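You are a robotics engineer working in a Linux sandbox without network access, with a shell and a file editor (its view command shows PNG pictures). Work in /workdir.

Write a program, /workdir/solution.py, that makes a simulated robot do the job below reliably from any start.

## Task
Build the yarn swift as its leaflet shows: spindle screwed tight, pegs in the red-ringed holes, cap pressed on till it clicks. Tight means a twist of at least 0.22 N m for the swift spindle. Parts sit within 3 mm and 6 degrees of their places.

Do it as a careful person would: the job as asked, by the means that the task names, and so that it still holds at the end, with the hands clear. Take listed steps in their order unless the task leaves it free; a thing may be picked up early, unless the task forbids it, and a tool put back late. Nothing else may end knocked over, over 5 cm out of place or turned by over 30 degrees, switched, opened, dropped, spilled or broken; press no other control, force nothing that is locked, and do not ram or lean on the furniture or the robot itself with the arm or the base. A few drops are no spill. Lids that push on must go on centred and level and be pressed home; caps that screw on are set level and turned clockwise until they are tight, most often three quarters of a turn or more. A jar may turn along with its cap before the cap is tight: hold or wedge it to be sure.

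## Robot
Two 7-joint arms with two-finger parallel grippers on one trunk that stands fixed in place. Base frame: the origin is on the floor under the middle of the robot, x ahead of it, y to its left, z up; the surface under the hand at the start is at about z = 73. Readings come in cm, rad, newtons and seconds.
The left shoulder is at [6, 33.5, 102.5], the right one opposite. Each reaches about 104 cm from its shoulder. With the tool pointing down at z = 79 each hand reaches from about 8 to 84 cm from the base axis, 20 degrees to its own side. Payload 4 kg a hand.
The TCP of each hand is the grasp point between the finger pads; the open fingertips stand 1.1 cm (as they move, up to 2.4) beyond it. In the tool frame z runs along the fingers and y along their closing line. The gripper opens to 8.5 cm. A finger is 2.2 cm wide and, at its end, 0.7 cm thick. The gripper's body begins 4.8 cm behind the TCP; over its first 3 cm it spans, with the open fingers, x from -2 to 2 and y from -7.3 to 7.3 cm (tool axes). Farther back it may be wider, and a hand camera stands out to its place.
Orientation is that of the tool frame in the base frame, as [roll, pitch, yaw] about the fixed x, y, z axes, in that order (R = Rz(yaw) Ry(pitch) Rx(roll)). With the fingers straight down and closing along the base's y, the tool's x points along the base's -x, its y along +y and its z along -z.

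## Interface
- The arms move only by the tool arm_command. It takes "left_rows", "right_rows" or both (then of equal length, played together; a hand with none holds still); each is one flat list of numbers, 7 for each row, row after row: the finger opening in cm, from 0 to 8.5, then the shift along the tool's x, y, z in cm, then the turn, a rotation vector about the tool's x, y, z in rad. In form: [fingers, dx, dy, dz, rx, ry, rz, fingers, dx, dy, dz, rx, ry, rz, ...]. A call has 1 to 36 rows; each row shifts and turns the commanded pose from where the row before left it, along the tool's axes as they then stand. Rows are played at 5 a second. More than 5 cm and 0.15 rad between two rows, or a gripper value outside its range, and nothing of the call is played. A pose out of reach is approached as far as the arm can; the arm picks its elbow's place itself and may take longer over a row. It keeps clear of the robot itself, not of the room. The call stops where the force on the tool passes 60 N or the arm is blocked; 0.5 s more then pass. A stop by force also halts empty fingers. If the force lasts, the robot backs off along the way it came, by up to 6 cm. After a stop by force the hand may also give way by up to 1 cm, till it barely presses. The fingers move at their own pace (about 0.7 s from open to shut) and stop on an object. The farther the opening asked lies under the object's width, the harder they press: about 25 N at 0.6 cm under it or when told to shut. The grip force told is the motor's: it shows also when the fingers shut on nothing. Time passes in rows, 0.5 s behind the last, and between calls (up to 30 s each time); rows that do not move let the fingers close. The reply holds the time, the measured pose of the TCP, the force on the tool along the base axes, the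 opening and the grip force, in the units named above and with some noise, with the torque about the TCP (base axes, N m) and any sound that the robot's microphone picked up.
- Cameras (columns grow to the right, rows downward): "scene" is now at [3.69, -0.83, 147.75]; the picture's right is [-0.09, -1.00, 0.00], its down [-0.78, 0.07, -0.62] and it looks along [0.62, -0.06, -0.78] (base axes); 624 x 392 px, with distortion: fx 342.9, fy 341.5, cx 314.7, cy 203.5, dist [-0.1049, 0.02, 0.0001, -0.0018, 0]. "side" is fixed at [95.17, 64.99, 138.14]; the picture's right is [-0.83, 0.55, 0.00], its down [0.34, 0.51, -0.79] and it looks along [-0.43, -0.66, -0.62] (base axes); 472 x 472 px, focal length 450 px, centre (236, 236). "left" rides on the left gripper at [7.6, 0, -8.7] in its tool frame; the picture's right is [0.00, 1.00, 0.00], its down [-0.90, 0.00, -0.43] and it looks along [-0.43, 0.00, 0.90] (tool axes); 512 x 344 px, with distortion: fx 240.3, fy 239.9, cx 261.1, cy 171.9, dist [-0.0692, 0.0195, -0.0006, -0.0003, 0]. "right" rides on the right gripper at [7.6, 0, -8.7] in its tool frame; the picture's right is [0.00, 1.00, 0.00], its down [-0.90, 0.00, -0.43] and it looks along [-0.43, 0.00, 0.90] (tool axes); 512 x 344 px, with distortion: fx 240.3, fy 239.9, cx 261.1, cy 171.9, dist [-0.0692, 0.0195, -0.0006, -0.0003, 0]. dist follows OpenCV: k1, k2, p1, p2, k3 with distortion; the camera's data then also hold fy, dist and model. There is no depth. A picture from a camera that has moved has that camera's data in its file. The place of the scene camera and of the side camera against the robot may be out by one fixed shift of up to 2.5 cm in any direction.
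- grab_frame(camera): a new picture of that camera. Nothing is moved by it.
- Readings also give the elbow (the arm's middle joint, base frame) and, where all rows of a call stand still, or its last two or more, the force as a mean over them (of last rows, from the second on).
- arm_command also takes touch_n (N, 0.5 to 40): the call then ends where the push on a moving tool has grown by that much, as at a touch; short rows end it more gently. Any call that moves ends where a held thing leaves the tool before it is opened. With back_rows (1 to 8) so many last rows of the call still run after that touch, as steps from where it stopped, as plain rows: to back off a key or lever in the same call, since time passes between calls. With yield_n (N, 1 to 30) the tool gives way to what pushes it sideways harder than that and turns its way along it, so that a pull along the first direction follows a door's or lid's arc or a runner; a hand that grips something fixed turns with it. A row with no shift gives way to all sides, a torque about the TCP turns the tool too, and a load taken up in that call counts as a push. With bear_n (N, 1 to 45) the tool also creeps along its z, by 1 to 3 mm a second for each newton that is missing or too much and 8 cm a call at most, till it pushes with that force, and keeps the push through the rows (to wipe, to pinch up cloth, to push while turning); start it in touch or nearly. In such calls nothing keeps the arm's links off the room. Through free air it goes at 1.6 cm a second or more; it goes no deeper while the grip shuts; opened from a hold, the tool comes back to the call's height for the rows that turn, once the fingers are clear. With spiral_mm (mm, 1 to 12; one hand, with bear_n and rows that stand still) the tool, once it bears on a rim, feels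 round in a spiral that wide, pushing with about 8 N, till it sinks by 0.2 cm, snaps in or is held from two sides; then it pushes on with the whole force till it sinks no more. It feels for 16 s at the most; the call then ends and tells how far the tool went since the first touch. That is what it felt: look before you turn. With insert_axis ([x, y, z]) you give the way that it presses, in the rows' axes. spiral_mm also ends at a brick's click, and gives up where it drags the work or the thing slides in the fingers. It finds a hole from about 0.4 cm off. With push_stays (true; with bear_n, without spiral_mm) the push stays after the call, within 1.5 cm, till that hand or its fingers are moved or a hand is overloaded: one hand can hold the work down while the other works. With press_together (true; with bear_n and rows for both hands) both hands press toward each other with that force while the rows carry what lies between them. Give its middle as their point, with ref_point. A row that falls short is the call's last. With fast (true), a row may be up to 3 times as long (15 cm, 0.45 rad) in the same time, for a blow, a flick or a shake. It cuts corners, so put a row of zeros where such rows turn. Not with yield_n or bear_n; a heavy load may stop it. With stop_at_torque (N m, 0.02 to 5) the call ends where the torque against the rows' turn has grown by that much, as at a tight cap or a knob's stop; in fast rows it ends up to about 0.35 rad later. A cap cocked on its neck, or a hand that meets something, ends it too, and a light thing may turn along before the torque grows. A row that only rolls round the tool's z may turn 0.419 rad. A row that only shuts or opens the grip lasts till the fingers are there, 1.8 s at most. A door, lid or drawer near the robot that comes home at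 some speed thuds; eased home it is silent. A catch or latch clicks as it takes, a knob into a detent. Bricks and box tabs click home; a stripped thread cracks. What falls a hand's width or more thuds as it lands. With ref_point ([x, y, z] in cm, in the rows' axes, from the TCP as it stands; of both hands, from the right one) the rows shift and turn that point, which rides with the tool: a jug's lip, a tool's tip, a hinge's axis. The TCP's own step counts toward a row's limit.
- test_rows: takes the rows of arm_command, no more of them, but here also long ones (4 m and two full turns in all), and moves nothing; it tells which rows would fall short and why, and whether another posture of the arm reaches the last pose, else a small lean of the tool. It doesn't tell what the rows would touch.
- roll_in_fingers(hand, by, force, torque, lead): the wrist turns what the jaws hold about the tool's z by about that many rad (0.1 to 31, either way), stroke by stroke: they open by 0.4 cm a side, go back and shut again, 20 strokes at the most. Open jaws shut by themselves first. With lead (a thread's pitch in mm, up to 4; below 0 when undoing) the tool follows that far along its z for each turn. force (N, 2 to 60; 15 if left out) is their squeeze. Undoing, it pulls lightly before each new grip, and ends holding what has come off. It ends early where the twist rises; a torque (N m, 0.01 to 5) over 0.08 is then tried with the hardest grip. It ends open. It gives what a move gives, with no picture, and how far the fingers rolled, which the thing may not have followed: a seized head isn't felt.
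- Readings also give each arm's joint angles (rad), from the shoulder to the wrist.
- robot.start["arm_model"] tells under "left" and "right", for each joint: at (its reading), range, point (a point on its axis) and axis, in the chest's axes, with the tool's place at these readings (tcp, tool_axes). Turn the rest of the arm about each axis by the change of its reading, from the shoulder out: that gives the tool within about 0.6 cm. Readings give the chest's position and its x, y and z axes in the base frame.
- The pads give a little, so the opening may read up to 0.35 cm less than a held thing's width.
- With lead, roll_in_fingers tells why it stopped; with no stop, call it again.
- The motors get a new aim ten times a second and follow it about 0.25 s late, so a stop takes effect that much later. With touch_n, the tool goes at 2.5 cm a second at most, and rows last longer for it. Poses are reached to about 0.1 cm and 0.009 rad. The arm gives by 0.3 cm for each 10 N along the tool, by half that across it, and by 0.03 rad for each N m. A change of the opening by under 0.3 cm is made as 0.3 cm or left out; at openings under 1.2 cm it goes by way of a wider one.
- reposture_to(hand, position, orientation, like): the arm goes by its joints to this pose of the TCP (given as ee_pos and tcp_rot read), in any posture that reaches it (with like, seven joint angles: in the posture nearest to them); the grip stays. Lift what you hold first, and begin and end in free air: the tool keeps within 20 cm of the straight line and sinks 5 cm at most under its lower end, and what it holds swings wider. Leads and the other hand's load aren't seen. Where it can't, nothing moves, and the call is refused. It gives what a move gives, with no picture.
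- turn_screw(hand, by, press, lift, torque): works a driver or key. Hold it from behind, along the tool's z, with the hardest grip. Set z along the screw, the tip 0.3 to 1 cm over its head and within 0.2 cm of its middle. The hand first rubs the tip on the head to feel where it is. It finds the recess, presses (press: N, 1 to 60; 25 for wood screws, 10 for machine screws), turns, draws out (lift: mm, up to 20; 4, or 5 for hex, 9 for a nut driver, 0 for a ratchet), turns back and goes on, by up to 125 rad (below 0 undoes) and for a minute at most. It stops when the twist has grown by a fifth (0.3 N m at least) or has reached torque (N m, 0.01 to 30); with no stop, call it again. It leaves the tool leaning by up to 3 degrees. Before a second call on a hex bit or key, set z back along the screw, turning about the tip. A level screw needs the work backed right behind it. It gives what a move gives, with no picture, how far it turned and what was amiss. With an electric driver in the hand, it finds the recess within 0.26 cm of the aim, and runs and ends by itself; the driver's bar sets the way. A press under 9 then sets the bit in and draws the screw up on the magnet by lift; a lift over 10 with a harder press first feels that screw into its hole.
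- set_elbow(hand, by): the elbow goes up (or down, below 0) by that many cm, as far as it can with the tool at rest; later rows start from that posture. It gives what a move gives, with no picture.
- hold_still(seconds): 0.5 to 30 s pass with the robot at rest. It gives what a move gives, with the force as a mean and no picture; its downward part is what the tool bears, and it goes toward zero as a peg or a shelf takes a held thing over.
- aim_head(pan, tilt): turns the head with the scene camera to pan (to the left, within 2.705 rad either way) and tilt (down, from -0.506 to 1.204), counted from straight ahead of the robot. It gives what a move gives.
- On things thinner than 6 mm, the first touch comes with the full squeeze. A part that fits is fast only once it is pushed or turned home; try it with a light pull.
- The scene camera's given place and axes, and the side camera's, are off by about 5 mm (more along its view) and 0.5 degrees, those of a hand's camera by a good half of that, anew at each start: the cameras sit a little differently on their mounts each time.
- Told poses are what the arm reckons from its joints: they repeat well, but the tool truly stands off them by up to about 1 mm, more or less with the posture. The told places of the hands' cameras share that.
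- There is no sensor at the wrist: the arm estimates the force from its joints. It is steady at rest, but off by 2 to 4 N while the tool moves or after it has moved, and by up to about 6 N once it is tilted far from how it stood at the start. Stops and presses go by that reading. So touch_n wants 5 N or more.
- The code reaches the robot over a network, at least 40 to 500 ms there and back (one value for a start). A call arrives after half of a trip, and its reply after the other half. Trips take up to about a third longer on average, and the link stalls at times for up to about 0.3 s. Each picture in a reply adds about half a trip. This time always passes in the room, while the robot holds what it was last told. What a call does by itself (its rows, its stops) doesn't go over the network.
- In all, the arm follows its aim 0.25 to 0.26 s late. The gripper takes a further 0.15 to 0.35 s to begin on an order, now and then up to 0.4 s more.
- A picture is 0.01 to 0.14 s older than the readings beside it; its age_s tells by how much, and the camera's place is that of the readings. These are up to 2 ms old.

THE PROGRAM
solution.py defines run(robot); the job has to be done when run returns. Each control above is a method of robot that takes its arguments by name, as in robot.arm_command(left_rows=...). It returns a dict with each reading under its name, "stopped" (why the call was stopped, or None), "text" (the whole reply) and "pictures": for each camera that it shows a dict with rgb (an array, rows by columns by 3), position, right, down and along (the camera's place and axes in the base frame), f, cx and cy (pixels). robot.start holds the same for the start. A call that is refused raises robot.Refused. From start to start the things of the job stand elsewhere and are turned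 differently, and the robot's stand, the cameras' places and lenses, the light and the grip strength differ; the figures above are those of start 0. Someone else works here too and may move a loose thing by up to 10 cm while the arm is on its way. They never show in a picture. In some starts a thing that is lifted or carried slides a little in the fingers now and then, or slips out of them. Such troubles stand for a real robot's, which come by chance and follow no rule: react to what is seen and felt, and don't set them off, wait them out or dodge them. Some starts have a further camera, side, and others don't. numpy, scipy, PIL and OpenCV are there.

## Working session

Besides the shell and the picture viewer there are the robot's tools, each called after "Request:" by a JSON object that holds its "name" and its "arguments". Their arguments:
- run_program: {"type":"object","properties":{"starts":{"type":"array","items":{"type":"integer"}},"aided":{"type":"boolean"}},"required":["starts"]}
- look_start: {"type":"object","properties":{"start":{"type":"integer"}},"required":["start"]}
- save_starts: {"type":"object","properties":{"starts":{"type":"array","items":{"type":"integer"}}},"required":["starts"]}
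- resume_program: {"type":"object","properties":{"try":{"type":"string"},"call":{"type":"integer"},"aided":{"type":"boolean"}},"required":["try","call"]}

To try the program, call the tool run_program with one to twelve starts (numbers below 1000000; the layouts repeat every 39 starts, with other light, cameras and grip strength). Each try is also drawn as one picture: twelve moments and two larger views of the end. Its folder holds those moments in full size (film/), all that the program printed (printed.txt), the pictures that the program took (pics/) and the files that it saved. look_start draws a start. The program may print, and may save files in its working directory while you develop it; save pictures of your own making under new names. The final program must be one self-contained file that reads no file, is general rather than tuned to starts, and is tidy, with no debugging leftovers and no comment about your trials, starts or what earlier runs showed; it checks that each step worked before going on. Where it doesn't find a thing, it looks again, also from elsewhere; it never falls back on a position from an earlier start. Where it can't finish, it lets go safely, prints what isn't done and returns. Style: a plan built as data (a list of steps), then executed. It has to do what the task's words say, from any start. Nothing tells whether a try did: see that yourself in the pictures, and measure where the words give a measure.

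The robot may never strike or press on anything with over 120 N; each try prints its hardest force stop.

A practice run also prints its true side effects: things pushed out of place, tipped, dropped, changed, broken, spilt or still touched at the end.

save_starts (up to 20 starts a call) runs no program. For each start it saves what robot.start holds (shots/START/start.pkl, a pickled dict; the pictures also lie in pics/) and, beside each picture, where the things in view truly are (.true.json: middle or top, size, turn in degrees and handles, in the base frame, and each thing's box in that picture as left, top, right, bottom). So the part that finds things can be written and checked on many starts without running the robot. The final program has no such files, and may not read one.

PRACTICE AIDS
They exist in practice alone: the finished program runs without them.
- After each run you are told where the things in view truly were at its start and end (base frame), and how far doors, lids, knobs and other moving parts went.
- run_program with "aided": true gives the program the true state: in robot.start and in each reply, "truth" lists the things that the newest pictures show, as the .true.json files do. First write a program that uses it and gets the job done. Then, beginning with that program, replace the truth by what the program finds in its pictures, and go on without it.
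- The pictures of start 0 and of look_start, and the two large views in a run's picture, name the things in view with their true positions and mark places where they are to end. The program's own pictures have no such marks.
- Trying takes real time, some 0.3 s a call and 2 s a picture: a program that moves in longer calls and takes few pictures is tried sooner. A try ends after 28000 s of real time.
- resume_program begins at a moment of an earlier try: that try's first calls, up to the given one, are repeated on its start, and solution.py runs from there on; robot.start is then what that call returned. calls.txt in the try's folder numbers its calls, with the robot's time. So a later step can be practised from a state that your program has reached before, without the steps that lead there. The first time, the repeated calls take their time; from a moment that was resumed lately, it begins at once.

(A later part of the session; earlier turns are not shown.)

```bash
cd /workdir; cat src/e_arm.py src/f_planning.py
```

```text
# ---------------------------------------------------------------- arms

ROW_SHIFT, ROW_TURN, CALL_ROWS = 4.5, 0.14, 36
EASY_POSTURE = np.array([0.1, 0.65, -0.6, 1.5, 0.35, 1.1, 2.0])
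DOWN = np.diag([-1.0, 1, -1, 1])


def pointing(place, yaw, lean=0.0, lean_to=0.0):
    """A tool pose with the fingers down, their tips leaned towards the direction lean_to."""
    axis = np.array([np.sin(lean_to), -np.cos(lean_to), 0])
    return shift(place) @ turn(axis * lean) @ turn(Z * yaw) @ DOWN


def sweep(start, goal, about_tool=False, long_way=False, step=ROW_SHIFT):
    """Evenly spaced poses after start up to goal, turning about the vertical or the tool."""
    change = goal[:3, :3] @ start[:3, :3].T
    axis = start[:3, 2] if about_tool else Z
    swung = change @ axis
    swing = unit(np.cross(axis, swung)) * np.arccos(np.clip(axis @ swung, -1, 1))
    spin = rotation_vector(turn(-swing)[:3, :3] @ change) @ axis
    if long_way:
        spin -= np.copysign(2 * np.pi, spin)
    if not about_tool:
        swing = turn(-Z * spin)[:3, :3] @ swing
    way = place_of(goal) - place_of(start)
    count = int(max(length(way) / step, np.hypot(spin, length(swing)) / ROW_TURN)) + 1
    poses = []
    for part in np.arange(1, count + 1) / count:
        turns = turn(swing * part), turn(axis * spin * part)
        pose = (turns[0] @ turns[1] if about_tool else turns[1] @ turns[0]) @ start
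        pose[:3, 3] = place_of(start) + way * part
        poses.append(pose)
    return poses


class Chain:
    """An arm's joints, to tell beforehand what it can reach. Works on batches of postures."""

    def __init__(self, model, chest):
        self.at = np.array(model["at"])
        self.low, self.high = np.array(model["range"]).T
        self.points = carry(chest, model["point"])
        self.axes = unit(np.array(model["axis"]) @ chest[:3, :3].T)
        tool = shift(model["tcp"])
        tool[:3, :3] = Rotation.from_matrix(np.transpose(model["tool_axes"])).as_matrix()
        self.tool = chest @ tool
        self.shoulder = self.points[1]

    def forward(self, joints):
        """The tool's poses, and the joints' points and axes."""
        pose = np.tile(np.eye(4), (len(joints), 1, 1))
        step, points, axes = pose.copy(), [], []
        for point, axis, angles in zip(self.points, self.axes, (joints - self.at).T):
            points.append(pose[:, :3, :3] @ point + pose[:, :3, 3])
            axes.append(pose[:, :3, :3] @ axis)
            cross = np.cross(np.eye(3), axis)
            step[:, :3, :3] = (np.eye(3) + np.sin(angles)[:, None, None] * cross
                               + (1 - np.cos(angles))[:, None, None] * (cross @ cross))
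            step[:, :3, 3] = point - step[:, :3, :3] @ point
            pose = pose @ step
        return pose @ self.tool, np.stack(points, 1), np.stack(axes, 1)

    def approach(self, joints, goals, rounds, ease):
        """Postures that reach the goals, drawn towards the easy one, and by how much they miss."""
        for _ in range(rounds):
            tool, points, axes = self.forward(joints)
            error = np.c_[(goals - tool)[:, :3, 3] / 30,
                          rotation_vector(goals[:, :3, :3] @ tool[:, :3, :3].transpose(0, 2, 1))]
            miss = length(error) * 30
            error /= np.maximum(length(error) / 0.7, 1)[:, None]
            rates = np.concatenate([np.cross(axes, tool[:, None, :3, 3] - points) / 30, axes], 2)
            drift = ease * (EASY_POSTURE - joints) * [0, 0, 1, 0, 0, 0, 0]
            error -= (drift[:, None] @ rates)[:, 0]
            gains = np.linalg.solve(rates.transpose(0, 2, 1) @ rates + 1e-3 * np.eye(6), error[..., None])
            joints = joints + drift + (rates @ gains)[..., 0]
            joints[:, 3] = np.maximum(joints[:, 3], 0.12)
        return joints, miss

    def strain(self, joints, miss):
        """A cost that grows as a posture nears the ends of its joints, and is infinite beyond."""
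        room = np.minimum(joints - self.low, self.high - joints)
        cost = (np.maximum(1 - room / [0.4, 0.3, 0.4, 0.5, 0.4, 0.35, 0.6], 0) ** 2).sum(1) * 4
        return np.where((miss < 0.1) & (room > 0.1).all(1), cost, np.inf)

    def solve(self, goals):
        """Easy postures for the goals, and their strain."""
        goals = np.asarray(goals)
        joints = np.tile(EASY_POSTURE, (len(goals), 1))
        rolled = np.linalg.solve(self.forward(joints[:1])[0], goals)
        joints[:, 6] += np.arctan2(rolled[:, 1, 0] - rolled[:, 0, 1], rolled[:, 0, 0] + rolled[:, 1, 1])
        joints, _ = self.approach(joints, goals, 7, 0.5)
        joints, miss = self.approach(joints, goals, 4, 0.0)
        joints[:, 6] = wrap(joints[:, 6])
        return joints, self.strain(joints, miss)

    def can_follow(self, joints, poses):
        """Whether the arm gets along the poses from that posture, without winding up its wrist."""
        joints = joints[None]
        for pose in poses[::2] + poses[-1:]:
            joints, miss = self.approach(joints, pose[None], 3, 0.1)
            beyond = np.maximum(self.low - joints, joints - self.high)[0]
            if miss[0] > 1.0 or (beyond > [0, 0, 0, 0, 0, 0.05, 0.3]).any():
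                return False
        return True


class Arm:
    """One arm with its hand: what it was told, what it reads, and what it holds."""

    def __init__(self, robot, side):
        self.robot, self.side = robot, side
        self.sign = 1 if side == "left" else -1
        chest = shift(robot.start["chest position"])
        chest[:3, :3] = np.transpose(robot.start["chest axes"])
        self.chain = Chain(robot.start["arm_model"][side], chest)
        self.mount, self.held = CAMERA, None
        self.take_in(robot.start, True)
        self.opening = min(self.width, FULL_OPENING)

    def take_in(self, reply, anew):
        """Keeps a reply's readings; anew says that the arm now aims where it stands."""
        def read(name):
            return np.array(reply[f"{self.side}_{name}"], float)

        self.pose = shift(read("ee_pos"))
        self.pose[:3, :3] = Rotation.from_euler("xyz", read("tcp_rot")).as_matrix()
        self.joints, self.width = read("joint angles"), float(read("width"))
        self.force, self.moment = read("wrist_force"), read("moment")
        self.stopped, self.text = reply["stopped"], reply["text"]
        if anew or self.stopped:
            self.aim = self.pose

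    def call(self, control, **arguments):
        """One of the robot's controls that moves the hand by itself."""
        self.take_in(getattr(self.robot, control)(hand=self.side, **arguments), True)

    def rows_through(self, poses):
        rows = []
        for pose in poses:
            step = inverse(self.aim) @ pose
            rows += [self.opening, *place_of(step), *rotation_vector(step)]
            self.aim = pose
        return [float(number) for number in rows]

    def fell_short(self):
        off = inverse(self.aim) @ self.pose
        if length(place_of(off)) > 1.0 or length(rotation_vector(off)) > 0.08:
            self.aim = self.pose
            return True
        return bool(self.stopped)

    def go(self, goal, step=ROW_SHIFT, **options):
        """A straight move that comes to rest."""
        return play({self: sweep(self.aim, goal, step=step) + [goal]}, **options)

    def fingers(self, opening):
        self.opening = float(np.clip(opening, 0, FULL_OPENING))
        play({self: [self.aim]})

    def look(self):
        picture = self.robot.grab_frame(camera=self.side)["pictures"][self.side]
        return View(picture, self.width, self.mount)

    def body(self):
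        """The hand as it stands, and what it holds."""
        things = [Thing("fingers", finger_shape(round(self.width, 1)), self.pose),
                  Thing("palm", PALM, self.pose)]
        return things + ([self.held.at(self.pose @ self.held.pose)] if self.held else [])


def play(moves, **options):
    """Moves each arm through its poses, one to a row. Tells whether they got to the last."""
    count = max(map(len, moves.values()))
    moves = {arm: poses + poses[-1:] * (count - len(poses)) for arm, poses in moves.items()}
    for first in range(0, count, CALL_ROWS):
        rows = {f"{arm.side}_rows": arm.rows_through(poses[first:first + CALL_ROWS])
                for arm, poses in moves.items()}
        reply = next(iter(moves)).robot.arm_command(**rows, **options)
        for arm in moves:
            arm.take_in(reply, "bear_n" in options)
        if any([arm.fell_short() for arm in moves]):
            return False
    return True


# ---------------------------------------------------------------- room to move

class Relief:
    """How high things stand over each spot, to keep hands and loads clear of them."""

    STEP, CORNER, SIZE = 0.2, np.array([0.0, -90.0]), (650, 900)

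    def __init__(self, things, floor):
        self.floor, self.widened = floor, {}
        self.top = np.zeros(self.SIZE, np.float32)
        for thing in things:
            for solid in thing.shape.solids:
                self.add(solid, thing.pose)

    def add(self, solid, pose):
        corners = carry(pose, solid.corners)
        cells = self.cells(corners)
        low, high = cells.min(0), cells.max(0) + 1
        covered = np.zeros(high - low, np.uint8)
        cv2.fillConvexPoly(covered, cv2.convexHull((cells - low)[:, ::-1].astype(np.int32)), 1)
        spots = lattice(*map(range, low, high)) * self.STEP + self.CORNER
        planes = solid.planes @ inverse(pose)
        planes = planes[planes[:, 2] > 0.2]
        height = (-(spots @ planes[:, :2].T + planes[:, 3]) / planes[:, 2]).min(1, initial=corners[:, 2].max())
        patch = self.top[low[0]:high[0], low[1]:high[1]]
        np.maximum(patch, covered * height.reshape(covered.shape), out=patch)

    def cells(self, points):
        cells = np.round((points[..., :2] - self.CORNER) / self.STEP).astype(int)
        return cells.clip(0, np.subtract(self.SIZE, 1))

    def clear(self, points, margin):
        """Whether the points, all of each set, keep that margin from things and stay off the floor."""
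        if margin not in self.widened:
            disc = cv2.getStructuringElement(cv2.MORPH_ELLIPSE, (2 * round(margin / self.STEP) + 1,) * 2)
            self.widened[margin] = np.maximum(cv2.dilate(self.top, disc) + margin / 2, self.floor + 0.04)
        cells = self.cells(points)
        return (points[..., 2] > self.widened[margin][cells[..., 0], cells[..., 1]]).all(-1)

    def crowding(self, poses, opening):
        """A cost for how near the hand comes to things in these poses; infinite if it touches."""
        fingers = carry_each(poses, finger_shape(round(opening, 1)).skin())
        palm = carry_each(poses, PALM.skin(1.6))
        cost = np.where(self.clear(fingers, 0.2) & self.clear(palm - 0.4 * Z, 1.0), 0.0, np.inf)
        return cost + 1.0 * ~self.clear(fingers, 0.6) + 0.7 * ~self.clear(palm - 1.2 * Z, 2.4)


def hand_points(arm, opening):
    """Points on the hand and its load, in the tool's frame."""
    points = [finger_shape(round(opening, 1)).skin(), PALM.skin(1.6)]
    return np.vstack(points + ([carry(arm.held.pose, arm.held.shape.skin())] if arm.held else []))


def limbs(chain, joints):
    """Points along the middle of the upper arm and the forearm, for each posture."""
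    points = chain.forward(joints)[1]
    parts = np.linspace(0, 1, 7)[:, None]
    return np.concatenate([points[:, None, a] * (1 - parts) + points[:, None, b] * parts
                           for a, b in ((1, 3), (3, 5))], 1)


def apart(poses, points, other, margin):
    """For each pose, whether these points of a hand keep that margin from the other arm."""
    skin = [carry(thing.pose, thing.shape.skin(1.6)) for thing in other.body()]
    placed = carry_each(np.asarray(poses), points)
    near = cKDTree(np.vstack(skin)).query(placed, distance_upper_bound=margin)[0]
    core = cKDTree(limbs(other.chain, other.joints[None])[0]).query(placed, distance_upper_bound=margin + 5)[0]
    return np.isinf(near).all(1) & np.isinf(core).all(1)


def route(arm, goal, relief, other):
    """Poses that take the hand up, over things and down to the goal; None if there are none."""
    points = hand_points(arm, max(arm.opening, arm.width))
    start, ends = arm.aim, (arm.aim[2, 3], goal[2, 3])
    ways = [(False, False), (True, False), (True, True), (False, True)]
    for over in (0, 2, 4, 6, 9, 12, 16, 20, 25, 30):
        height = min(ends) + over
        up, down = raised(start, max(height - ends[0], 0)), raised(goal, max(height - ends[1], 0))
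        for about_tool, long_way in ways:
            across = sweep(up, down, about_tool, long_way)
            checked = np.array([up] + sweep(up, down, about_tool, long_way, 1.5))
            if not relief.clear(carry_each(checked, points) - 0.6 * Z, 1.6).all():
                continue
            rise = sweep(start, up, step=2.5) + [up] if up[2, 3] > ends[0] else []
            sink = [down] + sweep(down, goal, step=2.5) if down[2, 3] > ends[1] else []
            poses = rise + across + sink
            if arm.chain.can_follow(arm.joints, poses) and apart(poses, points[::3], other, 2.5).all():
                return poses + [goal]
    return None


# ---------------------------------------------------------------- grips

Grip = namedtuple("Grip", "pose cost")
Transfer = namedtuple("Transfer", "cost arm hold opening goal")
WIDTHS = {"foot": 3.4, "cross bar": 3.4, "dark arm": 3.0, "pale arm": 3.0,
          "washer": 4.0, "spindle": 4.2, "peg": 1.8, "cap": 2.6}
# For turned parts: the height that is gripped, and how far the fingertips may pass it.
HOLDS = {"washer": (0.2, (0.5, 0.1)), "spindle": (2.0, (1.0,)),
         "peg": (6.4, (1.4, 0.6, 0.0)), "cap": (1.35, (1.0, 0.6, 0.2))}
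HOVER, PLAY = 5.0, (2.2, 1.0)


@lru_cache(None)
def grips(kind):
    """The tool's poses on a part, all with the fingers closing along the part's y."""
    def grip(point, tilt, beyond, cost):
        back = shift(Z * (beyond - fingertip(WIDTHS[kind])))
        return Grip(shift(point) @ turn(Y * tilt * DEG) @ DOWN @ back, cost)

    if kind in BARS:
        return [grip([along, 0, 0.2 + 1.1 * abs(np.sin(tilt * DEG))], tilt, 0, cost + (tilt / 30) ** 2)
                for along, cost in ((3.4, 0), (4.4, 0.8), (-3.4, 2.5), (-4.4, 3.3), (6.5, 4))
                for tilt in range(-30, 31, 10)]
    height, passes = HOLDS[kind]
    tilts = (-10, 0, 10, 20, 180) if kind == "washer" else np.arange(-180, 180, 11.25)
    return [grip(Z * height, tilt, beyond, n) for n, beyond in enumerate(passes) for tilt in tilts]


def likenesses(kind, pose):
    """The poses in which a part fills the same place as in this one."""
    if kind in BARS:
        return np.array([pose, pose @ turn(Z * np.pi)])
    if abs(pose[2, 2]) < 0.95:
        pose = pose @ turn(Z * np.arctan2(pose[2, 1], pose[2, 0]))
    return np.array([pose @ turn(Z * angle) for angle in np.arange(0, 360, 15) * DEG])


def hand_costs(arm, tools, relief, opening, hover):
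    """What it costs to have the tool in each pose and that far above it, and the wrist's angle."""
    costs, wrists = np.full(len(tools), np.inf), np.zeros(len(tools))
    lean = np.arccos(np.clip(-tools[:, 2, 2], -1, 1))
    fit = np.flatnonzero((lean < 62 * DEG) & (np.abs(tools[:, 2, 1]) < 0.27))
    if len(fit):
        joints, strain = arm.chain.solve(tools[fit])
        strain = (strain + arm.chain.solve(raised(tools[fit], hover))[1]) / 2
        wrists[fit] = joints[:, 6]
        fit, strain = fit[np.isfinite(strain)], strain[np.isfinite(strain)]
    if len(fit):
        costs[fit] = (strain + relief.crowding(tools[fit], opening) + (lean[fit] / (35 * DEG)) ** 2
                      + 12 * np.abs(tools[fit, 2, 1]))
    return costs, wrists


def transfers(kind, start, goals, arms, relief, goal_relief, entry=0.0):
    """For each goal, the cheapest way to take the part from the start and set it there."""
    on_part = np.array([grip.pose for grip in grips(kind)])
    grip_costs = np.array([grip.cost for grip in grips(kind)])
    starts = likenesses(kind, start)
    if kind in BARS:
        edge = shift(Z * 0.8)
        starts = np.array([raised(pose, abs(lean) * 2.6) @ edge @ turn(X * lean) @ inverse(edge)
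                           for pose in starts for lean in (0, 0.12, -0.12, 0.24, -0.24)])
    ends = np.array([likenesses(kind, goal) for goal in goals])
    picks = starts[None] @ on_part[:, None]
    best = [Transfer(np.inf, None, None, None, None)] * len(goals)
    for arm in arms:
        tries = [hand_costs(arm, picks.reshape(-1, 4, 4), relief, WIDTHS[kind] + gap, HOVER) for gap in PLAY]
        pick_costs = np.array([costs + n for n, (costs, _) in enumerate(tries)]).reshape(2, *picks.shape[:2])
        pick_wrists = tries[0][1].reshape(picks.shape[:2])
        for g in np.flatnonzero(np.isfinite(pick_costs).any((0, 2))):
            costs, wrists = hand_costs(arm, ends.reshape(-1, 4, 4) @ on_part[g], goal_relief,
                                       WIDTHS[kind] + PLAY[1], entry + 2)
            costs, wrists = costs.reshape(ends.shape[:2]), wrists.reshape(ends.shape[:2])
            total = (grip_costs[g] + pick_costs[:, g].min(0)[:, None] + costs[:, None]
                     + 0.15 * np.abs(wrists[:, None] - pick_wrists[g][:, None])
                     + 0.05 * np.abs(pick_wrists[g] - arm.joints[6])[:, None])
            for n, table in enumerate(total):
                s, e = np.unravel_index(table.argmin(), table.shape)
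                if table[s, e] < best[n].cost:
                    hold = inverse(start) @ starts[s], on_part[g]
                    opening = WIDTHS[kind] + PLAY[pick_costs[:, g, s].argmin()]
                    best[n] = Transfer(table[s, e], arm, hold, opening, ends[n, e])
    return best


# ---------------------------------------------------------------- places to look from

def viewpoints(mount, target, leans, distances):
    """Tool poses from which the hand's camera has the target in the upper middle of its picture."""
    poses = []
    for lean, distance, side, up in lattice(np.multiply(leans, DEG), distances, (-1, 1), (0.05, 0.35)):
        camera = turn(Y * lean) @ shift(Z * distance) @ turn(X * np.pi) @ turn(Z * side * np.pi / 2) @ turn(X * -up)
        poses.append(camera @ inverse(mount))
    bearings = np.array([shift(target) @ turn(Z * angle) for angle in np.arange(0, 360, 15) * DEG])
    return (bearings[:, None] @ np.array(poses)).reshape(-1, 4, 4)


def ranked_viewpoints(arm, other, target, relief, blockers, leans, distances, across=None):
    """Reachable, unhindered viewpoints of the target, best first.

    With across, a direction, those that look at right angles to it are preferred.
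    """
    tools = viewpoints(arm.mount, target, leans, distances)
    tools = np.vstack([tools[tools[:, 2, 2] < -0.55], arm.aim[None]])
    joints, costs = arm.chain.solve(tools)
    costs += relief.crowding(raised(tools, -2.0), FULL_OPENING)
    costs += 0.02 * length((tools - arm.aim)[:, :3, 3]) + 0.1 * np.abs(joints[:, 6] - arm.joints[6])
    cameras = tools @ arm.mount
    sights = target - cameras[:, :3, 3]
    costs[((unit(sights) * cameras[:, :3, 2]).sum(1) < 0.92) | (length(sights) > max(distances) + 1)] = np.inf
    costs += 0.08 * length(sights)
    if across is not None:
        costs += 3 * (unit(sights) @ unit(across)) ** 2 + 2 * (unit(sights[:, :2]) @ unit(across[:2])) ** 2
    gaps = length(limbs(arm.chain, joints)[:, :, None] - limbs(other.chain, other.joints[None])).min((1, 2))
    costs += np.where(gaps < 14, np.inf, np.maximum(22 - gaps, 0) * 0.2)
    around = target + np.vstack([circle(1.0, 0.3, 6), Z * 1.5])
    for n in np.argsort(costs)[:np.isfinite(costs).sum()]:
        if (apart(tools[n:n + 1], hand_points(arm, FULL_OPENING), other, 3.5)[0]
                and not any(thing.hides(place_of(cameras[n]), around).any() for thing in blockers)):
            yield tools[n]
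```

```bash
cd /workdir; cat src/g_cell.py dev/z_dev.py dev/x1.py dev/build.py dev/lib.py
```

```text
# ---------------------------------------------------------------- the work place

PEGS = ["peg 1", "peg 2", "peg 3", "peg 4"]
PARTS = [*BARS, *PEGS, "washer", "spindle", "cap"]


def kind_of(name):
    return "peg" if name in PEGS else name


def nearest_likeness(kind, pose, to):
    """Of the poses in which a part fills the same place as in pose, the one nearest to another."""
    yaw = yaw_of(inverse(pose) @ to)
    return pose @ turn(Z * (np.round(yaw / np.pi) * np.pi if kind in BARS else yaw))


class Cell:
    """The two arms, and what is known of the things on the table."""

    def __init__(self, robot):
        self.arms = [Arm(robot, "left"), Arm(robot, "right")]
        self.things = {}
        self.built = []
        self.floor = SURFACE_GUESS + BOARD_THICKNESS

    def other(self, arm):
        return self.arms[arm is self.arms[0]]

    def all_but(self, *names):
        return [thing for name, thing in self.things.items() if name not in names]

    def relief(self, *without):
        return Relief(self.all_but(*without), self.floor)

    def hands(self, view):
        """What of the arms can hide things in this view, beside the camera's own fingers."""
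        return [thing for arm in self.arms for thing in arm.body()
                if arm.mount is not view.mount or thing.kind not in ("fingers", "palm")]

    # ------------------------------------------------------------ moving

    def rest_pose(self, arm):
        return pointing((36, arm.sign * 44, self.floor + 26), arm.sign * 120 * DEG)

    def travel(self, arm, goal):
        """Takes the hand over things to the goal; the other one gives way if it must."""
        other, relief = self.other(arm), self.relief()
        poses = route(arm, goal, relief, other)
        if poses is None and other.held is None:
            self.park(other)
            poses = route(arm, goal, relief, other)
        if poses is None and arm.held is None:
            self.park(arm)
            poses = route(arm, goal, relief, other)
        if poses is None:
            raise Setback(f"the {arm.side} hand has no free way")
        if not play({arm: poses}):
            raise Setback(f"the {arm.side} hand did not get there: {arm.stopped}")
        arm.aim = arm.pose

    def park(self, arm):
        """Takes an empty hand out of the way, into an easy posture."""
        goal = self.rest_pose(arm)
        if length(place_of(arm.pose - goal)) > 1:
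            poses = route(arm, goal, self.relief(), self.other(arm))
            play({arm: poses or sweep(arm.aim, raised(arm.aim, max(goal[2, 3] + 6 - arm.aim[2, 3], 0)))})
        self.unwind(arm, goal)

    def unwind(self, arm, goal):
        """Goes to the goal by the joints, if the posture is far from the easy one there."""
        now, easy = arm.chain.solve([arm.aim, goal])[0]
        if np.abs(arm.joints - now)[:6].max() > 0.9 or abs(arm.joints[6] - easy[6]) > 3:
            arm.call("reposture_to", position=place_of(goal).tolist(), like=easy.tolist(),
                     orientation=Rotation.from_matrix(goal[:3, :3]).as_euler("xyz").tolist())

    # ------------------------------------------------------------ looking

    def look_with_both(self, centres, offset, yaw, lean):
        """One view from each hand, in mirrored poses beside the two centres."""
        goals = {arm: pointing(centre + np.multiply(offset, (1, arm.sign, 1)), arm.sign * yaw * DEG,
                               lean * DEG, arm.sign * yaw * DEG) for arm, centre in zip(self.arms, centres)}
        relief, moves = self.relief(), {}
        for arm, goal in goals.items():
            arm.opening = FULL_OPENING
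            self.unwind(arm, goal)
            moves[arm] = route(arm, goal, relief, self.other(arm)) or [arm.aim]
        play(moves)
        return [arm.look() for arm in self.arms]

    def survey(self):
        """Finds the board, learns how the cameras sit on the hands, and finds all the parts."""
        self.things = {}
        high = self.floor + 33
        play({arm: sweep(arm.aim, raised(arm.aim, max(high - arm.aim[2, 3], 0))) for arm in self.arms})
        pairs, board = [], None
        for x, yaw, lean in ((46, 20, 12), (52, 90, 0), (40, 40, 25)):
            pairs.append(self.look_with_both([np.zeros(3)] * 2, (x, 26, high), yaw, lean))
            board = find_board(sum(pairs, []), self.floor)
            if board:
                break
        if board is None:
            raise Setback("the green board does not show")
        self.set_board(board)
        halves = carry(board.pose, [(-8, 22, 0), (-8, -22, 0)])
        for offset, yaw, lean in (((-4, 0, 27), 80, 0), ((-10, 0, 25), 165, -10), ((-8, 0, 17), 100, 0)):
            pairs.append(self.look_with_both(halves, offset, yaw, lean))
        by_hand, views = list(zip(*pairs)), sum(pairs, [])
        self.set_mounts(by_hand, [rough_mount(own) for own in by_hand])
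        self.find_all(BARS, views)
        bars = [self.things[name] for name in BARS if name in self.things]
        mounts, higher = calibrate(by_hand, bars, [self.things["leaflet"]])
        self.set_mounts(by_hand, mounts)
        self.floor += higher
        self.things = {}
        self.set_board(find_board(views, self.floor) or board)
        self.find_all(PARTS, views)

    def set_mounts(self, views_by_hand, mounts):
        for arm, views, mount in zip(self.arms, views_by_hand, mounts):
            arm.mount = mount
            for view in views:
                view.mount = mount

    def set_board(self, board):
        self.things["board"] = board
        self.things["leaflet"] = Thing("leaflet", SHAPES["leaflet"], board.pose @ shift(LEAFLET_AT))

    def find_all(self, names, views):
        for name in names:
            found = find(kind_of(name), views, self.things["board"], self.all_but("board", name))
            if found:
                self.things[name] = found

    def watch(self, arm, target, leans=(45, 58), distances=(19, 23, 28), across=None):
        """Brings the hand's camera to where it sees the target well."""
        other = self.other(arm)
        blockers = other.body() + [thing for thing in self.things.values()
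                                   if thing.distance(target[None])[0] > 2.5]
        arm.opening = FULL_OPENING
        relief = self.relief()
        for tool in islice(ranked_viewpoints(arm, other, target, relief, blockers, leans, distances, across), 6):
            if tool is arm.aim or np.allclose(tool, arm.aim):
                return True
            poses = route(arm, tool, relief, other)
            if poses and play({arm: poses}):
                return True
        return False

    def locate(self, name, view):
        """Measures a part where it was last seen. Tells whether it is still about there."""
        others = self.all_but(name) + self.hands(view)
        fitted, share, amount = refit(self.things[name], [view], others, (0.5, 0.5, 0, 0, 0, 0.06), (12, 4, 3, 2))
        if share > 0.45 and amount > 20:
            self.things[name] = fitted
            return True
        return False

    # ------------------------------------------------------------ handling

    def pick(self, name, transfer):
        """Takes a part from where it lies and lifts it clear."""
        arm, (spin, grip) = transfer.arm, transfer.hold
        arm.opening = transfer.opening
        self.travel(arm, raised(self.things[name].pose @ spin @ grip, HOVER))
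        if not self.locate(name, arm.look()):
            raise Setback(f"the {name} is not where it was")
        part = self.things[name]
        tool = part.pose @ spin @ grip
        arm.go(raised(tool, HOVER - 1))
        if not arm.go(tool, step=0.5, touch_n=8) and arm.pose[2, 3] > tool[2, 3] + 0.3:
            raise Setback(f"the fingers met something above the {name}")
        arm.fingers(WIDTHS[part.kind] - 0.8)
        if abs(arm.width - WIDTHS[part.kind] + 0.1) > 0.45:
            raise Setback(f"the fingers did not close on the {name}")
        arm.held = self.things.pop(name).at(inverse(grip))
        if not arm.go(raised(arm.aim, 3.0), step=0.8):
            raise Setback(f"the {name} did not come up: {arm.stopped}")

    def let_go(self, arm, name):
        """Opens the fingers and lifts them off the part."""
        self.things[name], arm.held = arm.held.at(arm.pose @ arm.held.pose), None
        arm.fingers(WIDTHS[kind_of(name)] + PLAY[1])
        arm.go(raised(arm.aim, HOVER), step=1.2)

    def measure(self, arm, views, marks, seat):
        """Measures the held part and the parts that it goes on, in the first view's reckoning.

        Returns the seat as it then stands.
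        """
        tool = views[0].tool
        held = arm.held.at(tool @ arm.held.pose)
        spreads = [(0.25, 0.04, 0.25, 0.008, 0.05, 0.008), (0.3, 0.3, 0.04, 0.002, 0.002, 0.03)]
        frames = [tool @ shift(Z * 1.5), seat]
        sights = []
        for view in views:
            links = []
            if view is not views[0]:
                links.append(Link(len(spreads), shift(place_of(seat)), -1))
                spreads.append((0.1, 0.1, 0.1, 0.003, 0.003, 0.003))
            blockers = view.hand() + self.hands(view)
            hands = [thing for thing in blockers if thing.kind in ("fingers", "palm")]
            sights.append(Sight(view, held, hands + self.all_but(), [Link(0, frames[0], 1)] + links))
            sights += [Sight(view, self.things[mark], blockers + self.all_but(mark), [Link(1, frames[1], 1)] + links)
                       for mark in marks]
        values, scores = adjust(sights, spreads, (10, 4, 3, 2, 2))
        held_by, marks_by = (frame @ twist(value) @ inverse(frame) for frame, value in zip(frames, values))
        arm.held = held.at(inverse(tool) @ held_by @ held.pose)
        for mark in marks:
            self.things[mark] = self.things[mark].at(marks_by @ self.things[mark].pose)
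        return marks_by @ seat

    def line_up(self, arm, tool, seat, height):
        """Brings the held part, last seen with the tool at that pose, that high over its seat."""
        now = tool @ arm.held.pose
        goal = raised(nearest_likeness(arm.held.kind, seat, now), height)
        wanted = goal @ inverse(now) @ arm.pose
        for gain in (1.0, 0.7, 0.5):
            off = inverse(arm.pose) @ wanted
            miss = carry(off @ arm.held.pose, -Z * 1.5) - carry(arm.held.pose, -Z * 1.5)
            if length(miss) < 0.025 and length(rotation_vector(off)) < 0.006:
                break
            arm.go(arm.aim @ twist(gain * np.r_[place_of(off), rotation_vector(off)]), step=0.6)


# ================================================================ development hooks
import pickle, time as _time, base64, zlib
np.set_printoptions(suppress=True, linewidth=200, precision=3)
LOG = open('log.txt', 'w')
COUNT = [0, 0]
def note(*a):
    print(*a, file=LOG, flush=True)
def six(P):
    return np.r_[P[:3, 3], rotation_vector(P)]
class Spy:
    def __init__(s, robot):
        s._r = robot; s.start = robot.start; s.Refused = robot.Refused; s.truth = {}; s.t = 0; s.pics = []
    def __getattr__(s, name):
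        f = getattr(s._r, name)
        def call(**k):
            r = f(**k); COUNT[0] += 1
            if name == 'grab_frame':
                p = r['pictures'][k['camera']]; s.pics.append(dict(p, call=COUNT[0], cam=k['camera']))
                note(f'  #{COUNT[0]} look {k["camera"]} pic{len(s.pics)-1}')
                return r
            s.t = r.get('time', s.t); s.last = r
            sides = [h for h in ('left', 'right') if h + '_rows' in k or k.get('hand') == h] or ['left', 'right']
            o = {a: b for a, b in k.items() if not a.endswith('_rows') and a not in ('like', 'orientation', 'hand')}
            n = max([len(b) // 7 for a, b in k.items() if a.endswith('_rows')] + [0])
            for h in sides:
                if h + '_ee_pos' not in r: note(r['text']); break
                note(f'  #{COUNT[0]} t{s.t:.1f} {name[:7]} {h[0]} n{n} {o or ""} p{r[h+"_ee_pos"]} w{r[h+"_width"]} F{r[h+"_wrist_force"]} M{r[h+"_moment"]}',
                     f'q{np.round(r[h+"_joint angles"],1).tolist()}' if n > 8 or name == 'reposture_to' else '', r['stopped'] or '')
            extra = [l for l in r['text'].split('\n') if not l.startswith(('left_', 'right_', 'time', 'chest', 'head'))]
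            if extra and (o or 'ound' in r['text']): note('     >', ' | '.join(extra)[:400])
            return r
        return call
def overlay(view, things, blockers, scale=3, pad=20):
    im = cv2.resize(np.clip(view.image[:, :, ::-1], 0, 255).astype(np.uint8), None, fx=scale, fy=scale, interpolation=cv2.INTER_CUBIC)
    allp = [np.zeros((0, 2))]
    for t, bl in zip(things, blockers):
        _, px, nr, w = visible_edges(view, t, bl); allp.append(px)
        for p, ww in zip(px, w):
            cv2.circle(im, tuple(int(v) for v in np.round(((p + 0.5) * scale - 0.5) * 16)), 14, (255, 255, 0) if ww > 0.35 else (255, 0, 255), -1, cv2.LINE_AA, 4)
    allp = np.vstack(allp)
    if len(allp):
        lo = np.maximum((allp.min(0) - pad) * scale, 0).astype(int); hi = ((allp.max(0) + pad) * scale).astype(int)
        im = im[lo[1]:hi[1], lo[0]:hi[0]]
    return im
_adjust = adjust
DRAW = [None]
def adjust(sights, spreads, reaches):
    values, scores = _adjust(sights, spreads, reaches)
    if DRAW[0]:
        COUNT[1] += 1
        note(f'     fit{COUNT[1]} {DRAW[0]}', *values.round(3), ' '.join(f'{s.thing.kind[:4]}:{a:.0f}/{b:.0f}' for s, (a, b) in zip(sights, scores)))
        for k, v in enumerate(dict.fromkeys(s.view for s in sights)):
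            ss = [s for s in sights if s.view is v]
            cv2.imwrite(f'fit{COUNT[1]:03d}_{k}.jpg', overlay(v, [moved(s, values) for s in ss], [s.blockers for s in ss]))
    return values, scores
def trace(cls, name, draw=False):
    if not hasattr(cls, name): return
    f = getattr(cls, name)
    def g(self, *a, **k):
        d = ' '.join(x if isinstance(x, str) else x.side if isinstance(x, Arm) else getattr(x, 'part', '') if isinstance(x, tuple) and hasattr(x, 'part') else f'[{x.arm.side} cost {x.cost:.1f} open {x.opening:.1f}]' if isinstance(x, Transfer) else '' for x in a)
        note(f'{name} {d}'); old = DRAW[0]; DRAW[0] = name if draw else None
        try: return f(self, *a, **k)
        except Setback as e:
            note(f'  SETBACK in {name}: {e}'); raise
        finally: DRAW[0] = old
    setattr(cls, name, g)
for _n in ('survey', 'pick', 'let_go', 'park', 'watch', 'travel', 'line_up', 'find_all', 'search', 'set_down', 'mate', 'insert', 'recover', 'fit', 'tighten', 'fetch'):
    trace(Cell, _n)
for _n in ('locate', 'measure', 'inspect'):
    trace(Cell, _n, True)
def state(cell):
    return dict(things={n: (t.kind, t.pose) for n, t in cell.things.items()}, built=list(cell.built), floor=cell.floor,
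                arms=[dict(mount=a.mount, aim=a.aim, opening=a.opening, joints=a.joints, pose=a.pose, width=a.width, held=a.held and (a.held.kind, a.held.pose)) for a in cell.arms],
                model=cell.arms[0].robot.start['arm_model'], call=COUNT[0])
def save(cell, tag):
    note(f'=== {tag} at call {COUNT[0]}')
    for n, t in cell.things.items():
        if n not in ('leaflet',): note(f'      {n:10s}', t.pose[:3, 3], t.pose[:3, 2], round(yaw_of(t.pose) / DEG, 1))
    pickle.dump(state(cell), open(f'state_{COUNT[0]}.pkl', 'wb'))
def begin(robot):
    spy = Spy(robot)
    S = pickle.loads(zlib.decompress(base64.b64decode(RESUME))) if RESUME else None
    if S:
        spy.start = dict(robot.start, arm_model=S['model']); COUNT[0] = S['call']
        spy.start.setdefault('chest position', [0, 0, 102.47]); spy.start.setdefault('chest axes', np.eye(3))
    cell = Cell(spy)
    if S:
        cell.things = {n: Thing(k, SHAPES[k], p) for n, (k, p) in S['things'].items()}; cell.built = S['built']; cell.floor = S['floor']
        for a, d in zip(cell.arms, S['arms']):
            a.mount, a.aim, a.opening = d['mount'], d['aim'], d['opening']
            a.held = d['held'] and Thing(d['held'][0], SHAPES[d['held'][0]], d['held'][1])
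    return spy, cell
def finish(spy):
    pickle.dump(spy.pics, open('pics.pkl', 'wb'))
def place(cell, name, seat, marks, entry):
    for k in range(3):
        old = cell.things[name]
        try: return place1(cell, name, seat, marks, entry)
        except Setback as e:
            for a in cell.arms:
                if a.held:
                    a.held = None; a.opening = 8.5; a.go(raised(a.aim, 10))
                    cell.things[name] = old; cell.find_all([name], [a.look()])
    raise Setback('no')
def place1(cell, name, seat, marks, entry):
    kind = kind_of(name)
    rel = cell.relief(name)
    tr = transfers(kind, cell.things[name].pose, [seat], cell.arms, rel, rel, entry)[0]
    note('transfer', tr.cost)
    cell.pick(name, tr); arm = tr.arm
    cell.travel(arm, raised(tr.goal @ tr.hold[1], entry + 1.4))
    if marks:
        helper = cell.other(arm); tgt = place_of(seat) + Z * (entry if kind not in ('spindle', 'peg') else 0.5)
        ok = cell.watch(helper, tgt, across=tgt - place_of(arm.pose @ arm.mount))
        for h in (entry + 0.3, entry + 0.3):
            views = [arm.look()] + ([helper.look()] if ok else [])
            seat = cell.measure(arm, views, marks, seat)
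            now = views[0].tool @ arm.held.pose
            note('   off', six(inverse(nearest_likeness(kind, seat, now)) @ now))
            cell.line_up(arm, views[0].tool, seat, h)
        h = entry + 0.3
    else: h = entry + 1.4
    save(cell, 'over ' + name)
    z0 = arm.pose[2, 3]
    arm.go(raised(arm.aim, -h - 0.3), step=0.15, touch_n=6)
    note('   left over', h - (z0 - arm.pose[2, 3]))
    return arm, seat
def run(robot):
    spy, cell = begin(robot)
    try:
        cell.survey(); save(cell, 'survey')
        site = cell.things['board'].pose @ flat(-10, 0, 0, np.pi / 2)
        arm, _ = place(cell, 'foot', site, [], 0); cell.let_go(arm, 'foot'); cell.locate('foot', arm.look()); save(cell, 'foot')
        arm, seat = place(cell, 'cross bar', cell.things['foot'].pose @ turn(Z * np.pi / 2), ['foot'], 1.0)
        cell.let_go(arm, 'cross bar'); cell.things['cross bar'].pose = seat; cell.locate('cross bar', arm.look()); save(cell, 'cross')
        arm, seat = place(cell, 'spindle', raised(cell.things['cross bar'].pose, 2.0), ['foot', 'cross bar'], STUD)
        arm.look(); cell.other(arm).look()
        save(cell, 'spindle in')
        cell.let_go(arm, 'spindle'); arm.look(); cell.other(arm).look(); save(cell, 'spindle')
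    except Setback as e:
        print('setback', e)
    finally:
        finish(spy)
import sys, glob, base64, zlib
src=''.join(open(f).read() for f in sorted(glob.glob('/workdir/src/*.py')))
args=sys.argv[1:]
if args:
    resume=base64.b64encode(zlib.compress(open(args[1],'rb').read())).decode() if len(args)>1 else None
    src+=open('/workdir/dev/z_dev.py').read()+f'\nRESUME={resume!r}\n'+open(args[0]).read()
open('/workdir/solution.py','w').write(src)
print(len(src.splitlines()),'lines')
import pickle, glob, json, sys, os, time
sys.path.insert(0,'/workdir/dev')
from mont import mont
_src=''.join(open(f).read() for f in sorted(glob.glob('/workdir/src/*.py')))
exec(compile(_src,'src','exec'),globals())
open('/tmp/src.py','w').write(_src)
np.set_printoptions(suppress=True,linewidth=200,precision=3)
NAMES={'swift foot':'foot','short cross bar':'cross bar','white nylon washer':'washer','dark swift arm':'dark arm','pale swift arm':'pale arm','skein peg':'peg','swift spindle':'spindle','red spindle cap':'cap','green work board':'board','yarn swift leaflet':'leaflet'}
def truth(n):
    T={}
    for f in sorted(glob.glob(f'/workdir/shots/{n%39}/pics/*.true.json')):
        for t in json.load(open(f))['things']:
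            if t['name'] in NAMES: T[(t['name'],tuple(t['centre']))]=t
    out=[]
    for t in T.values():
        k=NAMES[t['name']]; x,y,z=t['centre']; yaw=t['yaw']*DEG; z0=t['foot_top_z'][0]
        if k in('board','leaflet'): yaw+=np.pi/2; z0=73.9
        if k=='peg': z0+=TENON
        P=flat(x,y,z0,yaw)
        if k=='spindle': P=flat(x,y,z)
        out.append(Thing(k,SHAPES[k],P))
    return out
def draw(view,things,blockers=(),scale=3,crop=True,pad=25):
    im=cv2.resize(np.clip(view.image[:,:,::-1],0,255).astype(np.uint8),None,fx=scale,fy=scale,interpolation=cv2.INTER_CUBIC)
    allp=[]
    for t in things:
        bl=[b for b in blockers if b is not t and b.pose is not t.pose]+(view.hand() if t.kind!='pads' else [])
        _,px,nr,w=visible_edges(view,t,bl)
        allp.append(px)
        for p,ww in zip(px,w): cv2.circle(im,tuple(int(v) for v in np.round(((p+0.5)*scale-0.5)*16)),16,(255,255,0) if ww>0.35 else (255,0,255),-1,cv2.LINE_AA,4)
    allp=np.vstack(allp)
    if crop and len(allp):
        lo=np.maximum((allp.min(0)-pad)*scale,0).astype(int); hi=((allp.max(0)+pad)*scale).astype(int)
        im=im[lo[1]:hi[1],lo[0]:hi[0]]
    return im
def shots(run):
    return pickle.load(open(f'/workdir/runs/{run}/shots.pkl','rb'))
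```

```bash
cd /workdir; ls runs/008_start0 runs/008_start0/* | head -80; cat runs/008_start0/log.txt | cut -c1-260 | tail -120; tail -30 runs/008_start0/calls.txt
```

```text
runs/008_start0/calls.txt
runs/008_start0/film.png
runs/008_start0/fit001_0.jpg
runs/008_start0/fit002_0.jpg
runs/008_start0/fit003_0.jpg
runs/008_start0/fit004_0.jpg
runs/008_start0/fit004_1.jpg
runs/008_start0/fit005_0.jpg
runs/008_start0/fit005_1.jpg
runs/008_start0/fit006_0.jpg
runs/008_start0/fit007_0.jpg
runs/008_start0/fit008_0.jpg
runs/008_start0/fit009_0.jpg
runs/008_start0/log.txt
runs/008_start0/pics.pkl
runs/008_start0/printed.txt
runs/008_start0/solution.py
runs/008_start0/state_14.pkl
runs/008_start0/state_21.pkl
runs/008_start0/state_25.pkl
runs/008_start0/state_45.pkl
runs/008_start0/state_49.pkl

runs/008_start0:
calls.txt
film
film.png
fit001_0.jpg
fit002_0.jpg
fit003_0.jpg
fit004_0.jpg
fit004_1.jpg
fit005_0.jpg
fit005_1.jpg
fit006_0.jpg
fit007_0.jpg
fit008_0.jpg
fit009_0.jpg
log.txt
pics
pics.pkl
printed.txt
solution.py
state_14.pkl
state_21.pkl
state_25.pkl
state_45.pkl
state_49.pkl

runs/008_start0/film:
00_0s.png
01_6s.png
02_29s.png
03_34s.png
04_41s.png
05_47s.png
06_57s.png
07_64s.png
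08_69s.png
09_75s.png
10_88s.png
11_88s.png

runs/008_start0/pics:
000_left.json
000_left.png
000_right.json
000_right.png
000_scene.json
000_scene.png
000_side.json
000_side.png
005_left.json
005_left.png
006_right.json
006_right.png
008_left.json
008_left.png
009_right.json
009_right.png
      washer     [60.228 31.326 74.688] [-0.  0.  1.] 1.4
      spindle    [74.876 35.898 75.938] [-0.896  0.444  0.   ] 151.8
      cap        [ 61.278 -17.057  73.888] [-0. -0.  1.] 0.4
  #22 t40.5 arm_com r n13 {'touch_n': 6} p[65.33, -6.96, 76.47] w3.4 F[-1.2, 0.4, 3.7] M[-0.23, 0.02, -0.06] q[0.3, 1.1, -0.3, 1.0, 0.3, 1.1, 1.0] 
     > right joints allow a turn about the tool's z of: [4.712, -2.269]
   left over -0.039999999999997815
let_go right foot
  #23 t42.1 arm_com r n1  p[65.33, -6.96, 76.47] w4.44 F[0.2, 0.5, 0.8] M[-0.1, 0.11, -0.05]  
  #24 t43.8 arm_com r n6  p[65.31, -6.99, 81.23] w4.44 F[-1.1, 2.1, -0.1] M[-0.29, -0.17, -0.24]  
  #25 look right pic9
locate foot 
     fit2 locate [0.084 0.08  0.    0.    0.    0.003] foot:128/156
=== foot at call 25
      board      [75.209 -3.272 73.888] [ 0. -0.  1.] 1.5
      dark arm   [50.608 18.077 73.888] [-0.  0.  1.] 91.5
      pale arm   [ 51.734 -25.893  73.888] [ 0. -0.  1.] 91.4
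      cross bar  [74.582 18.956 73.888] [-0. -0.  1.] 92.1
      peg 1      [ 66.763 -28.498  75.688] [ 0. -0.  1.] 1.8
      peg 2      [ 67.017 -37.492  75.688] [ 0. -0.  1.] 1.3
      peg 3      [ 74.813 -28.292  75.688] [ 0. -0.  1.] 5.4
      peg 4      [ 75.037 -37.291  75.688] [ 0. -0.  1.] 7.4
      washer     [60.228 31.326 74.688] [-0.  0.  1.] 1.4
      spindle    [74.876 35.898 75.938] [-0.896  0.444  0.   ] 151.8
      cap        [ 61.278 -17.057  73.888] [-0. -0.  1.] 0.4
      foot       [65.321 -3.486 73.92 ] [-0.004  0.002  1.   ] -88.1
transfer 1.1439470406545176
pick cross bar [left cost 1.1 open 5.6]
travel left 
  #26 t46.6 arm_com l n6  p[74.41, 23.34, 81.49] w5.62 F[-1.2, -0.4, -1.6] M[0.07, -0.09, -0.09]  
  #27 look left pic10
locate cross bar 
     fit3 locate [-0.036  0.046 -0.    -0.    -0.    -0.001] cros:107/112
  #28 t47.7 arm_com l n2  p[74.35, 23.36, 80.39] w5.62 F[0.5, -2.7, -0.6] M[0.5, 0.11, -0.05]  
  #29 t50.2 arm_com l n10 {'touch_n': 8} p[74.32, 23.43, 76.47] w5.62 F[1.2, 0.1, 0.7] M[0.0, 0.12, 0.15] q[0.1, 1.2, -0.2, 0.7, 0.2, 1.3, 1.3] 
     > left joints allow a turn about the tool's z of: [1.92, -4.712]
  #30 t51.9 arm_com l n1  p[74.32, 23.38, 76.48] w3.4 F[1.1, 0.1, 0.7] M[0.0, 0.11, 0.11]  
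  #31 t53.5 arm_com l n5  p[74.36, 23.34, 79.45] w3.4 F[1.8, 0.8, -2.2] M[0.13, 0.17, -0.11]  
travel left 
park right
  #32 t57.3 arm_com r n13  p[35.73, -43.86, 99.89] w4.44 F[0.0, 2.7, -0.2] M[-0.49, -0.01, -0.2] q[-0.5, 0.1, -0.2, 1.9, 0.0, 1.1, 1.4] 
  #33 t60.2 repostu r n0 {'position': [36.0, -44.0, 99.8880037195018]} p[35.98, -43.99, 99.86] w4.44 F[0.5, 1.4, 0.1] M[-0.28, 0.13, -0.17] q[-1.2, 0.2, -1.0, 1.9, 0.2, 1.1, 1.2] 
  #34 t64.2 arm_com l n17  p[60.77, -3.63, 78.86] w3.4 F[0.6, -1.2, -1.8] M[0.33, 0.08, -0.05] q[0.6, 1.1, 0.1, 0.9, -0.1, 1.2, -0.5] 
watch right 
  #35 t69.3 arm_com r n21  p[65.32, -15.7, 90.84] w8.51 F[-0.3, 4.4, -0.5] M[-0.42, 0.06, -0.09] q[-0.3, 1.0, -0.4, 1.2, -0.6, 1.1, -1.2] 
  #36 look left pic11
  #37 look right pic12
measure left   
     fit4 measure [ 0.01   0.003  0.053  0.003  0.003 -0.002] [-0.051 -0.103 -0.036 -0.    -0.     0.003] [-0.012 -0.024 -0.013 -0.001  0.001  0.002] cros:81/96 foot:71/95 cros:130/146 foot:118/139
   off [ 0.008 -0.144  2.328 -0.005  0.004 -0.008]
line_up left   
  #38 t70.8 arm_com l n3  p[60.76, -3.76, 77.81] w3.4 F[-0.6, -2.3, 0.3] M[0.45, -0.11, 0.1]  
  #39 t71.8 arm_com l n2  p[60.8, -3.78, 77.84] w3.4 F[-0.4, -1.1, -0.1] M[0.24, -0.18, 0.07]  
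  #40 t72.7 arm_com l n2  p[60.8, -3.78, 77.87] w3.4 F[-0.3, -1.1, -0.1] M[0.27, -0.17, 0.06]  
  #41 look left pic13
  #42 look right pic14
measure left   
     fit5 measure [-0.014 -0.002  0.016  0.002 -0.002  0.001] [-0.006  0.081 -0.066  0.     0.     0.003] [-0.03   0.015 -0.033 -0.001  0.001  0.001] cros:85/96 foot:91/110 cros:129/145 foot:103/133
   off [-0.016  0.082  1.442  0.001 -0.001 -0.002]
line_up left   
  #43 t74.0 arm_com l n2  p[60.79, -3.76, 77.7] w3.4 F[0.3, -1.2, 1.1] M[0.28, -0.14, 0.04]  
  #44 t75.0 arm_com l n2  p[60.81, -3.7, 77.79] w3.4 F[0.3, -2.5, 0.6] M[0.59, -0.11, -0.04]  
  #45 t75.9 arm_com l n2  p[60.79, -3.7, 77.64] w3.4 F[0.1, -2.4, 1.3] M[0.51, -0.21, -0.03]  
=== over cross bar at call 45
      board      [75.209 -3.272 73.888] [ 0. -0.  1.] 1.5
      dark arm   [50.608 18.077 73.888] [-0.  0.  1.] 91.5
      pale arm   [ 51.734 -25.893  73.888] [ 0. -0.  1.] 91.4
      peg 1      [ 66.763 -28.498  75.688] [ 0. -0.  1.] 1.8
      peg 2      [ 67.017 -37.492  75.688] [ 0. -0.  1.] 1.3
      peg 3      [ 74.813 -28.292  75.688] [ 0. -0.  1.] 5.4
      peg 4      [ 75.037 -37.291  75.688] [ 0. -0.  1.] 7.4
      washer     [60.228 31.326 74.688] [-0.  0.  1.] 1.4
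      spindle    [74.876 35.898 75.938] [-0.896  0.444  0.   ] 151.8
      cap        [ 61.278 -17.057  73.888] [-0. -0.  1.] 0.4
      foot       [65.264 -3.51  73.819] [-0.004  0.002  1.   ] -87.8
  #46 t78.8 arm_com l n12 {'touch_n': 6} p[60.77, -3.7, 76.47] w3.4 F[0.5, -1.8, 2.8] M[0.54, 0.06, 0.06] q[0.6, 1.1, 0.1, 0.9, -0.1, 1.1, -0.5] stopped in row 12 (left hand): the force on the tool changed by as much as was asked; the commanded pose now lies o
     > left joints allow a turn about the tool's z of: [4.014, -2.793] | stopped in row 12 (left hand): the force on the tool changed by as much as was asked; the commanded pose now lies on the row's line, as far along as the tool got
   left over 0.12999999999999834
let_go left cross bar
  #47 t79.9 arm_com l n1  p[60.76, -3.69, 76.46] w4.44 F[0.8, -1.3, 2.3] M[0.44, 0.03, 0.06]  
  #48 t81.7 arm_com l n6  p[60.77, -3.71, 81.44] w4.44 F[0.7, -1.9, 1.3] M[0.23, 0.08, -0.06]  
  #49 look left pic15
locate cross bar 
     fit6 locate [-0.056 -0.017  0.    -0.     0.    -0.005] cros:100/112
=== cross at call 49
      board      [75.209 -3.272 73.888] [ 0. -0.  1.] 1.5
      dark arm   [50.608 18.077 73.888] [-0.  0.  1.] 91.5
      pale arm   [ 51.734 -25.893  73.888] [ 0. -0.  1.] 91.4
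      peg 1      [ 66.763 -28.498  75.688] [ 0. -0.  1.] 1.8
      peg 2      [ 67.017 -37.492  75.688] [ 0. -0.  1.] 1.3
      peg 3      [ 74.813 -28.292  75.688] [ 0. -0.  1.] 5.4
      peg 4      [ 75.037 -37.291  75.688] [ 0. -0.  1.] 7.4
      washer     [60.228 31.326 74.688] [-0.  0.  1.] 1.4
      spindle    [74.876 35.898 75.938] [-0.896  0.444  0.   ] 151.8
      cap        [ 61.278 -17.057  73.888] [-0. -0.  1.] 0.4
      foot       [65.264 -3.51  73.819] [-0.004  0.002  1.   ] -87.8
      cross bar  [65.208 -3.527 73.819] [-0.004  0.002  1.   ] 2.0
transfer 5.639487437215798
pick spindle [left cost 5.6 open 5.2]
travel left 
  #50 t85.0 arm_com l n11  p[72.32, 37.13, 81.82] w5.25 F[-0.6, -0.8, 1.2] M[0.32, 0.16, 0.07] q[-0.7, 1.0, -0.7, 1.7, 0.3, 0.0, 0.6] 
  #51 look left pic16
locate spindle 
     fit7 locate [ 0.253  0.568 -0.     0.     0.     0.002] spin:13/133
  SETBACK in pick: the spindle is not where it was
transfer 5.626187275875546
pick spindle [left cost 5.6 open 5.2]
travel left 
  #52 t86.2 arm_com l n2  p[72.33, 37.15, 81.84] w5.25 F[1.2, -1.8, 1.3] M[0.4, 0.3, -0.08]  
  #53 look left pic17
locate spindle 
     fit8 locate [ 0.282  0.572 -0.     0.     0.     0.003] spin:22/136
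  SETBACK in pick: the spindle is not where it was
transfer 5.626387275875546
pick spindle [left cost 5.6 open 5.2]
travel left 
  #54 t87.5 arm_com l n2  p[72.3, 37.21, 81.77] w5.25 F[-0.5, -1.0, -0.3] M[0.24, 0.07, 0.0]  
  #55 look left pic18
locate spindle 
     fit9 locate [ 0.252  0.557 -0.     0.     0.     0.006] spin:19/136
  SETBACK in pick: the spindle is not where it was
26 46.6 s arm_command
27 46.7 s grab_frame
28 47.7 s arm_command
29 50.2 s arm_command
30 51.9 s arm_command
31 53.5 s arm_command
32 57.3 s arm_command
33 60.2 s reposture_to
34 64.2 s arm_command
35 69.3 s arm_command
36 69.3 s grab_frame
37 69.4 s grab_frame
38 70.8 s arm_command
39 71.8 s arm_command
40 72.7 s arm_command
41 72.8 s grab_frame
42 72.8 s grab_frame
43 74.0 s arm_command
44 75.0 s arm_command
45 75.9 s arm_command
46 78.8 s arm_command
47 79.9 s arm_command
48 81.7 s arm_command
49 81.7 s grab_frame
50 85.0 s arm_command
51 85.0 s grab_frame
52 86.2 s arm_command
53 86.3 s grab_frame
54 87.5 s arm_command
55 87.6 s grab_frame
```

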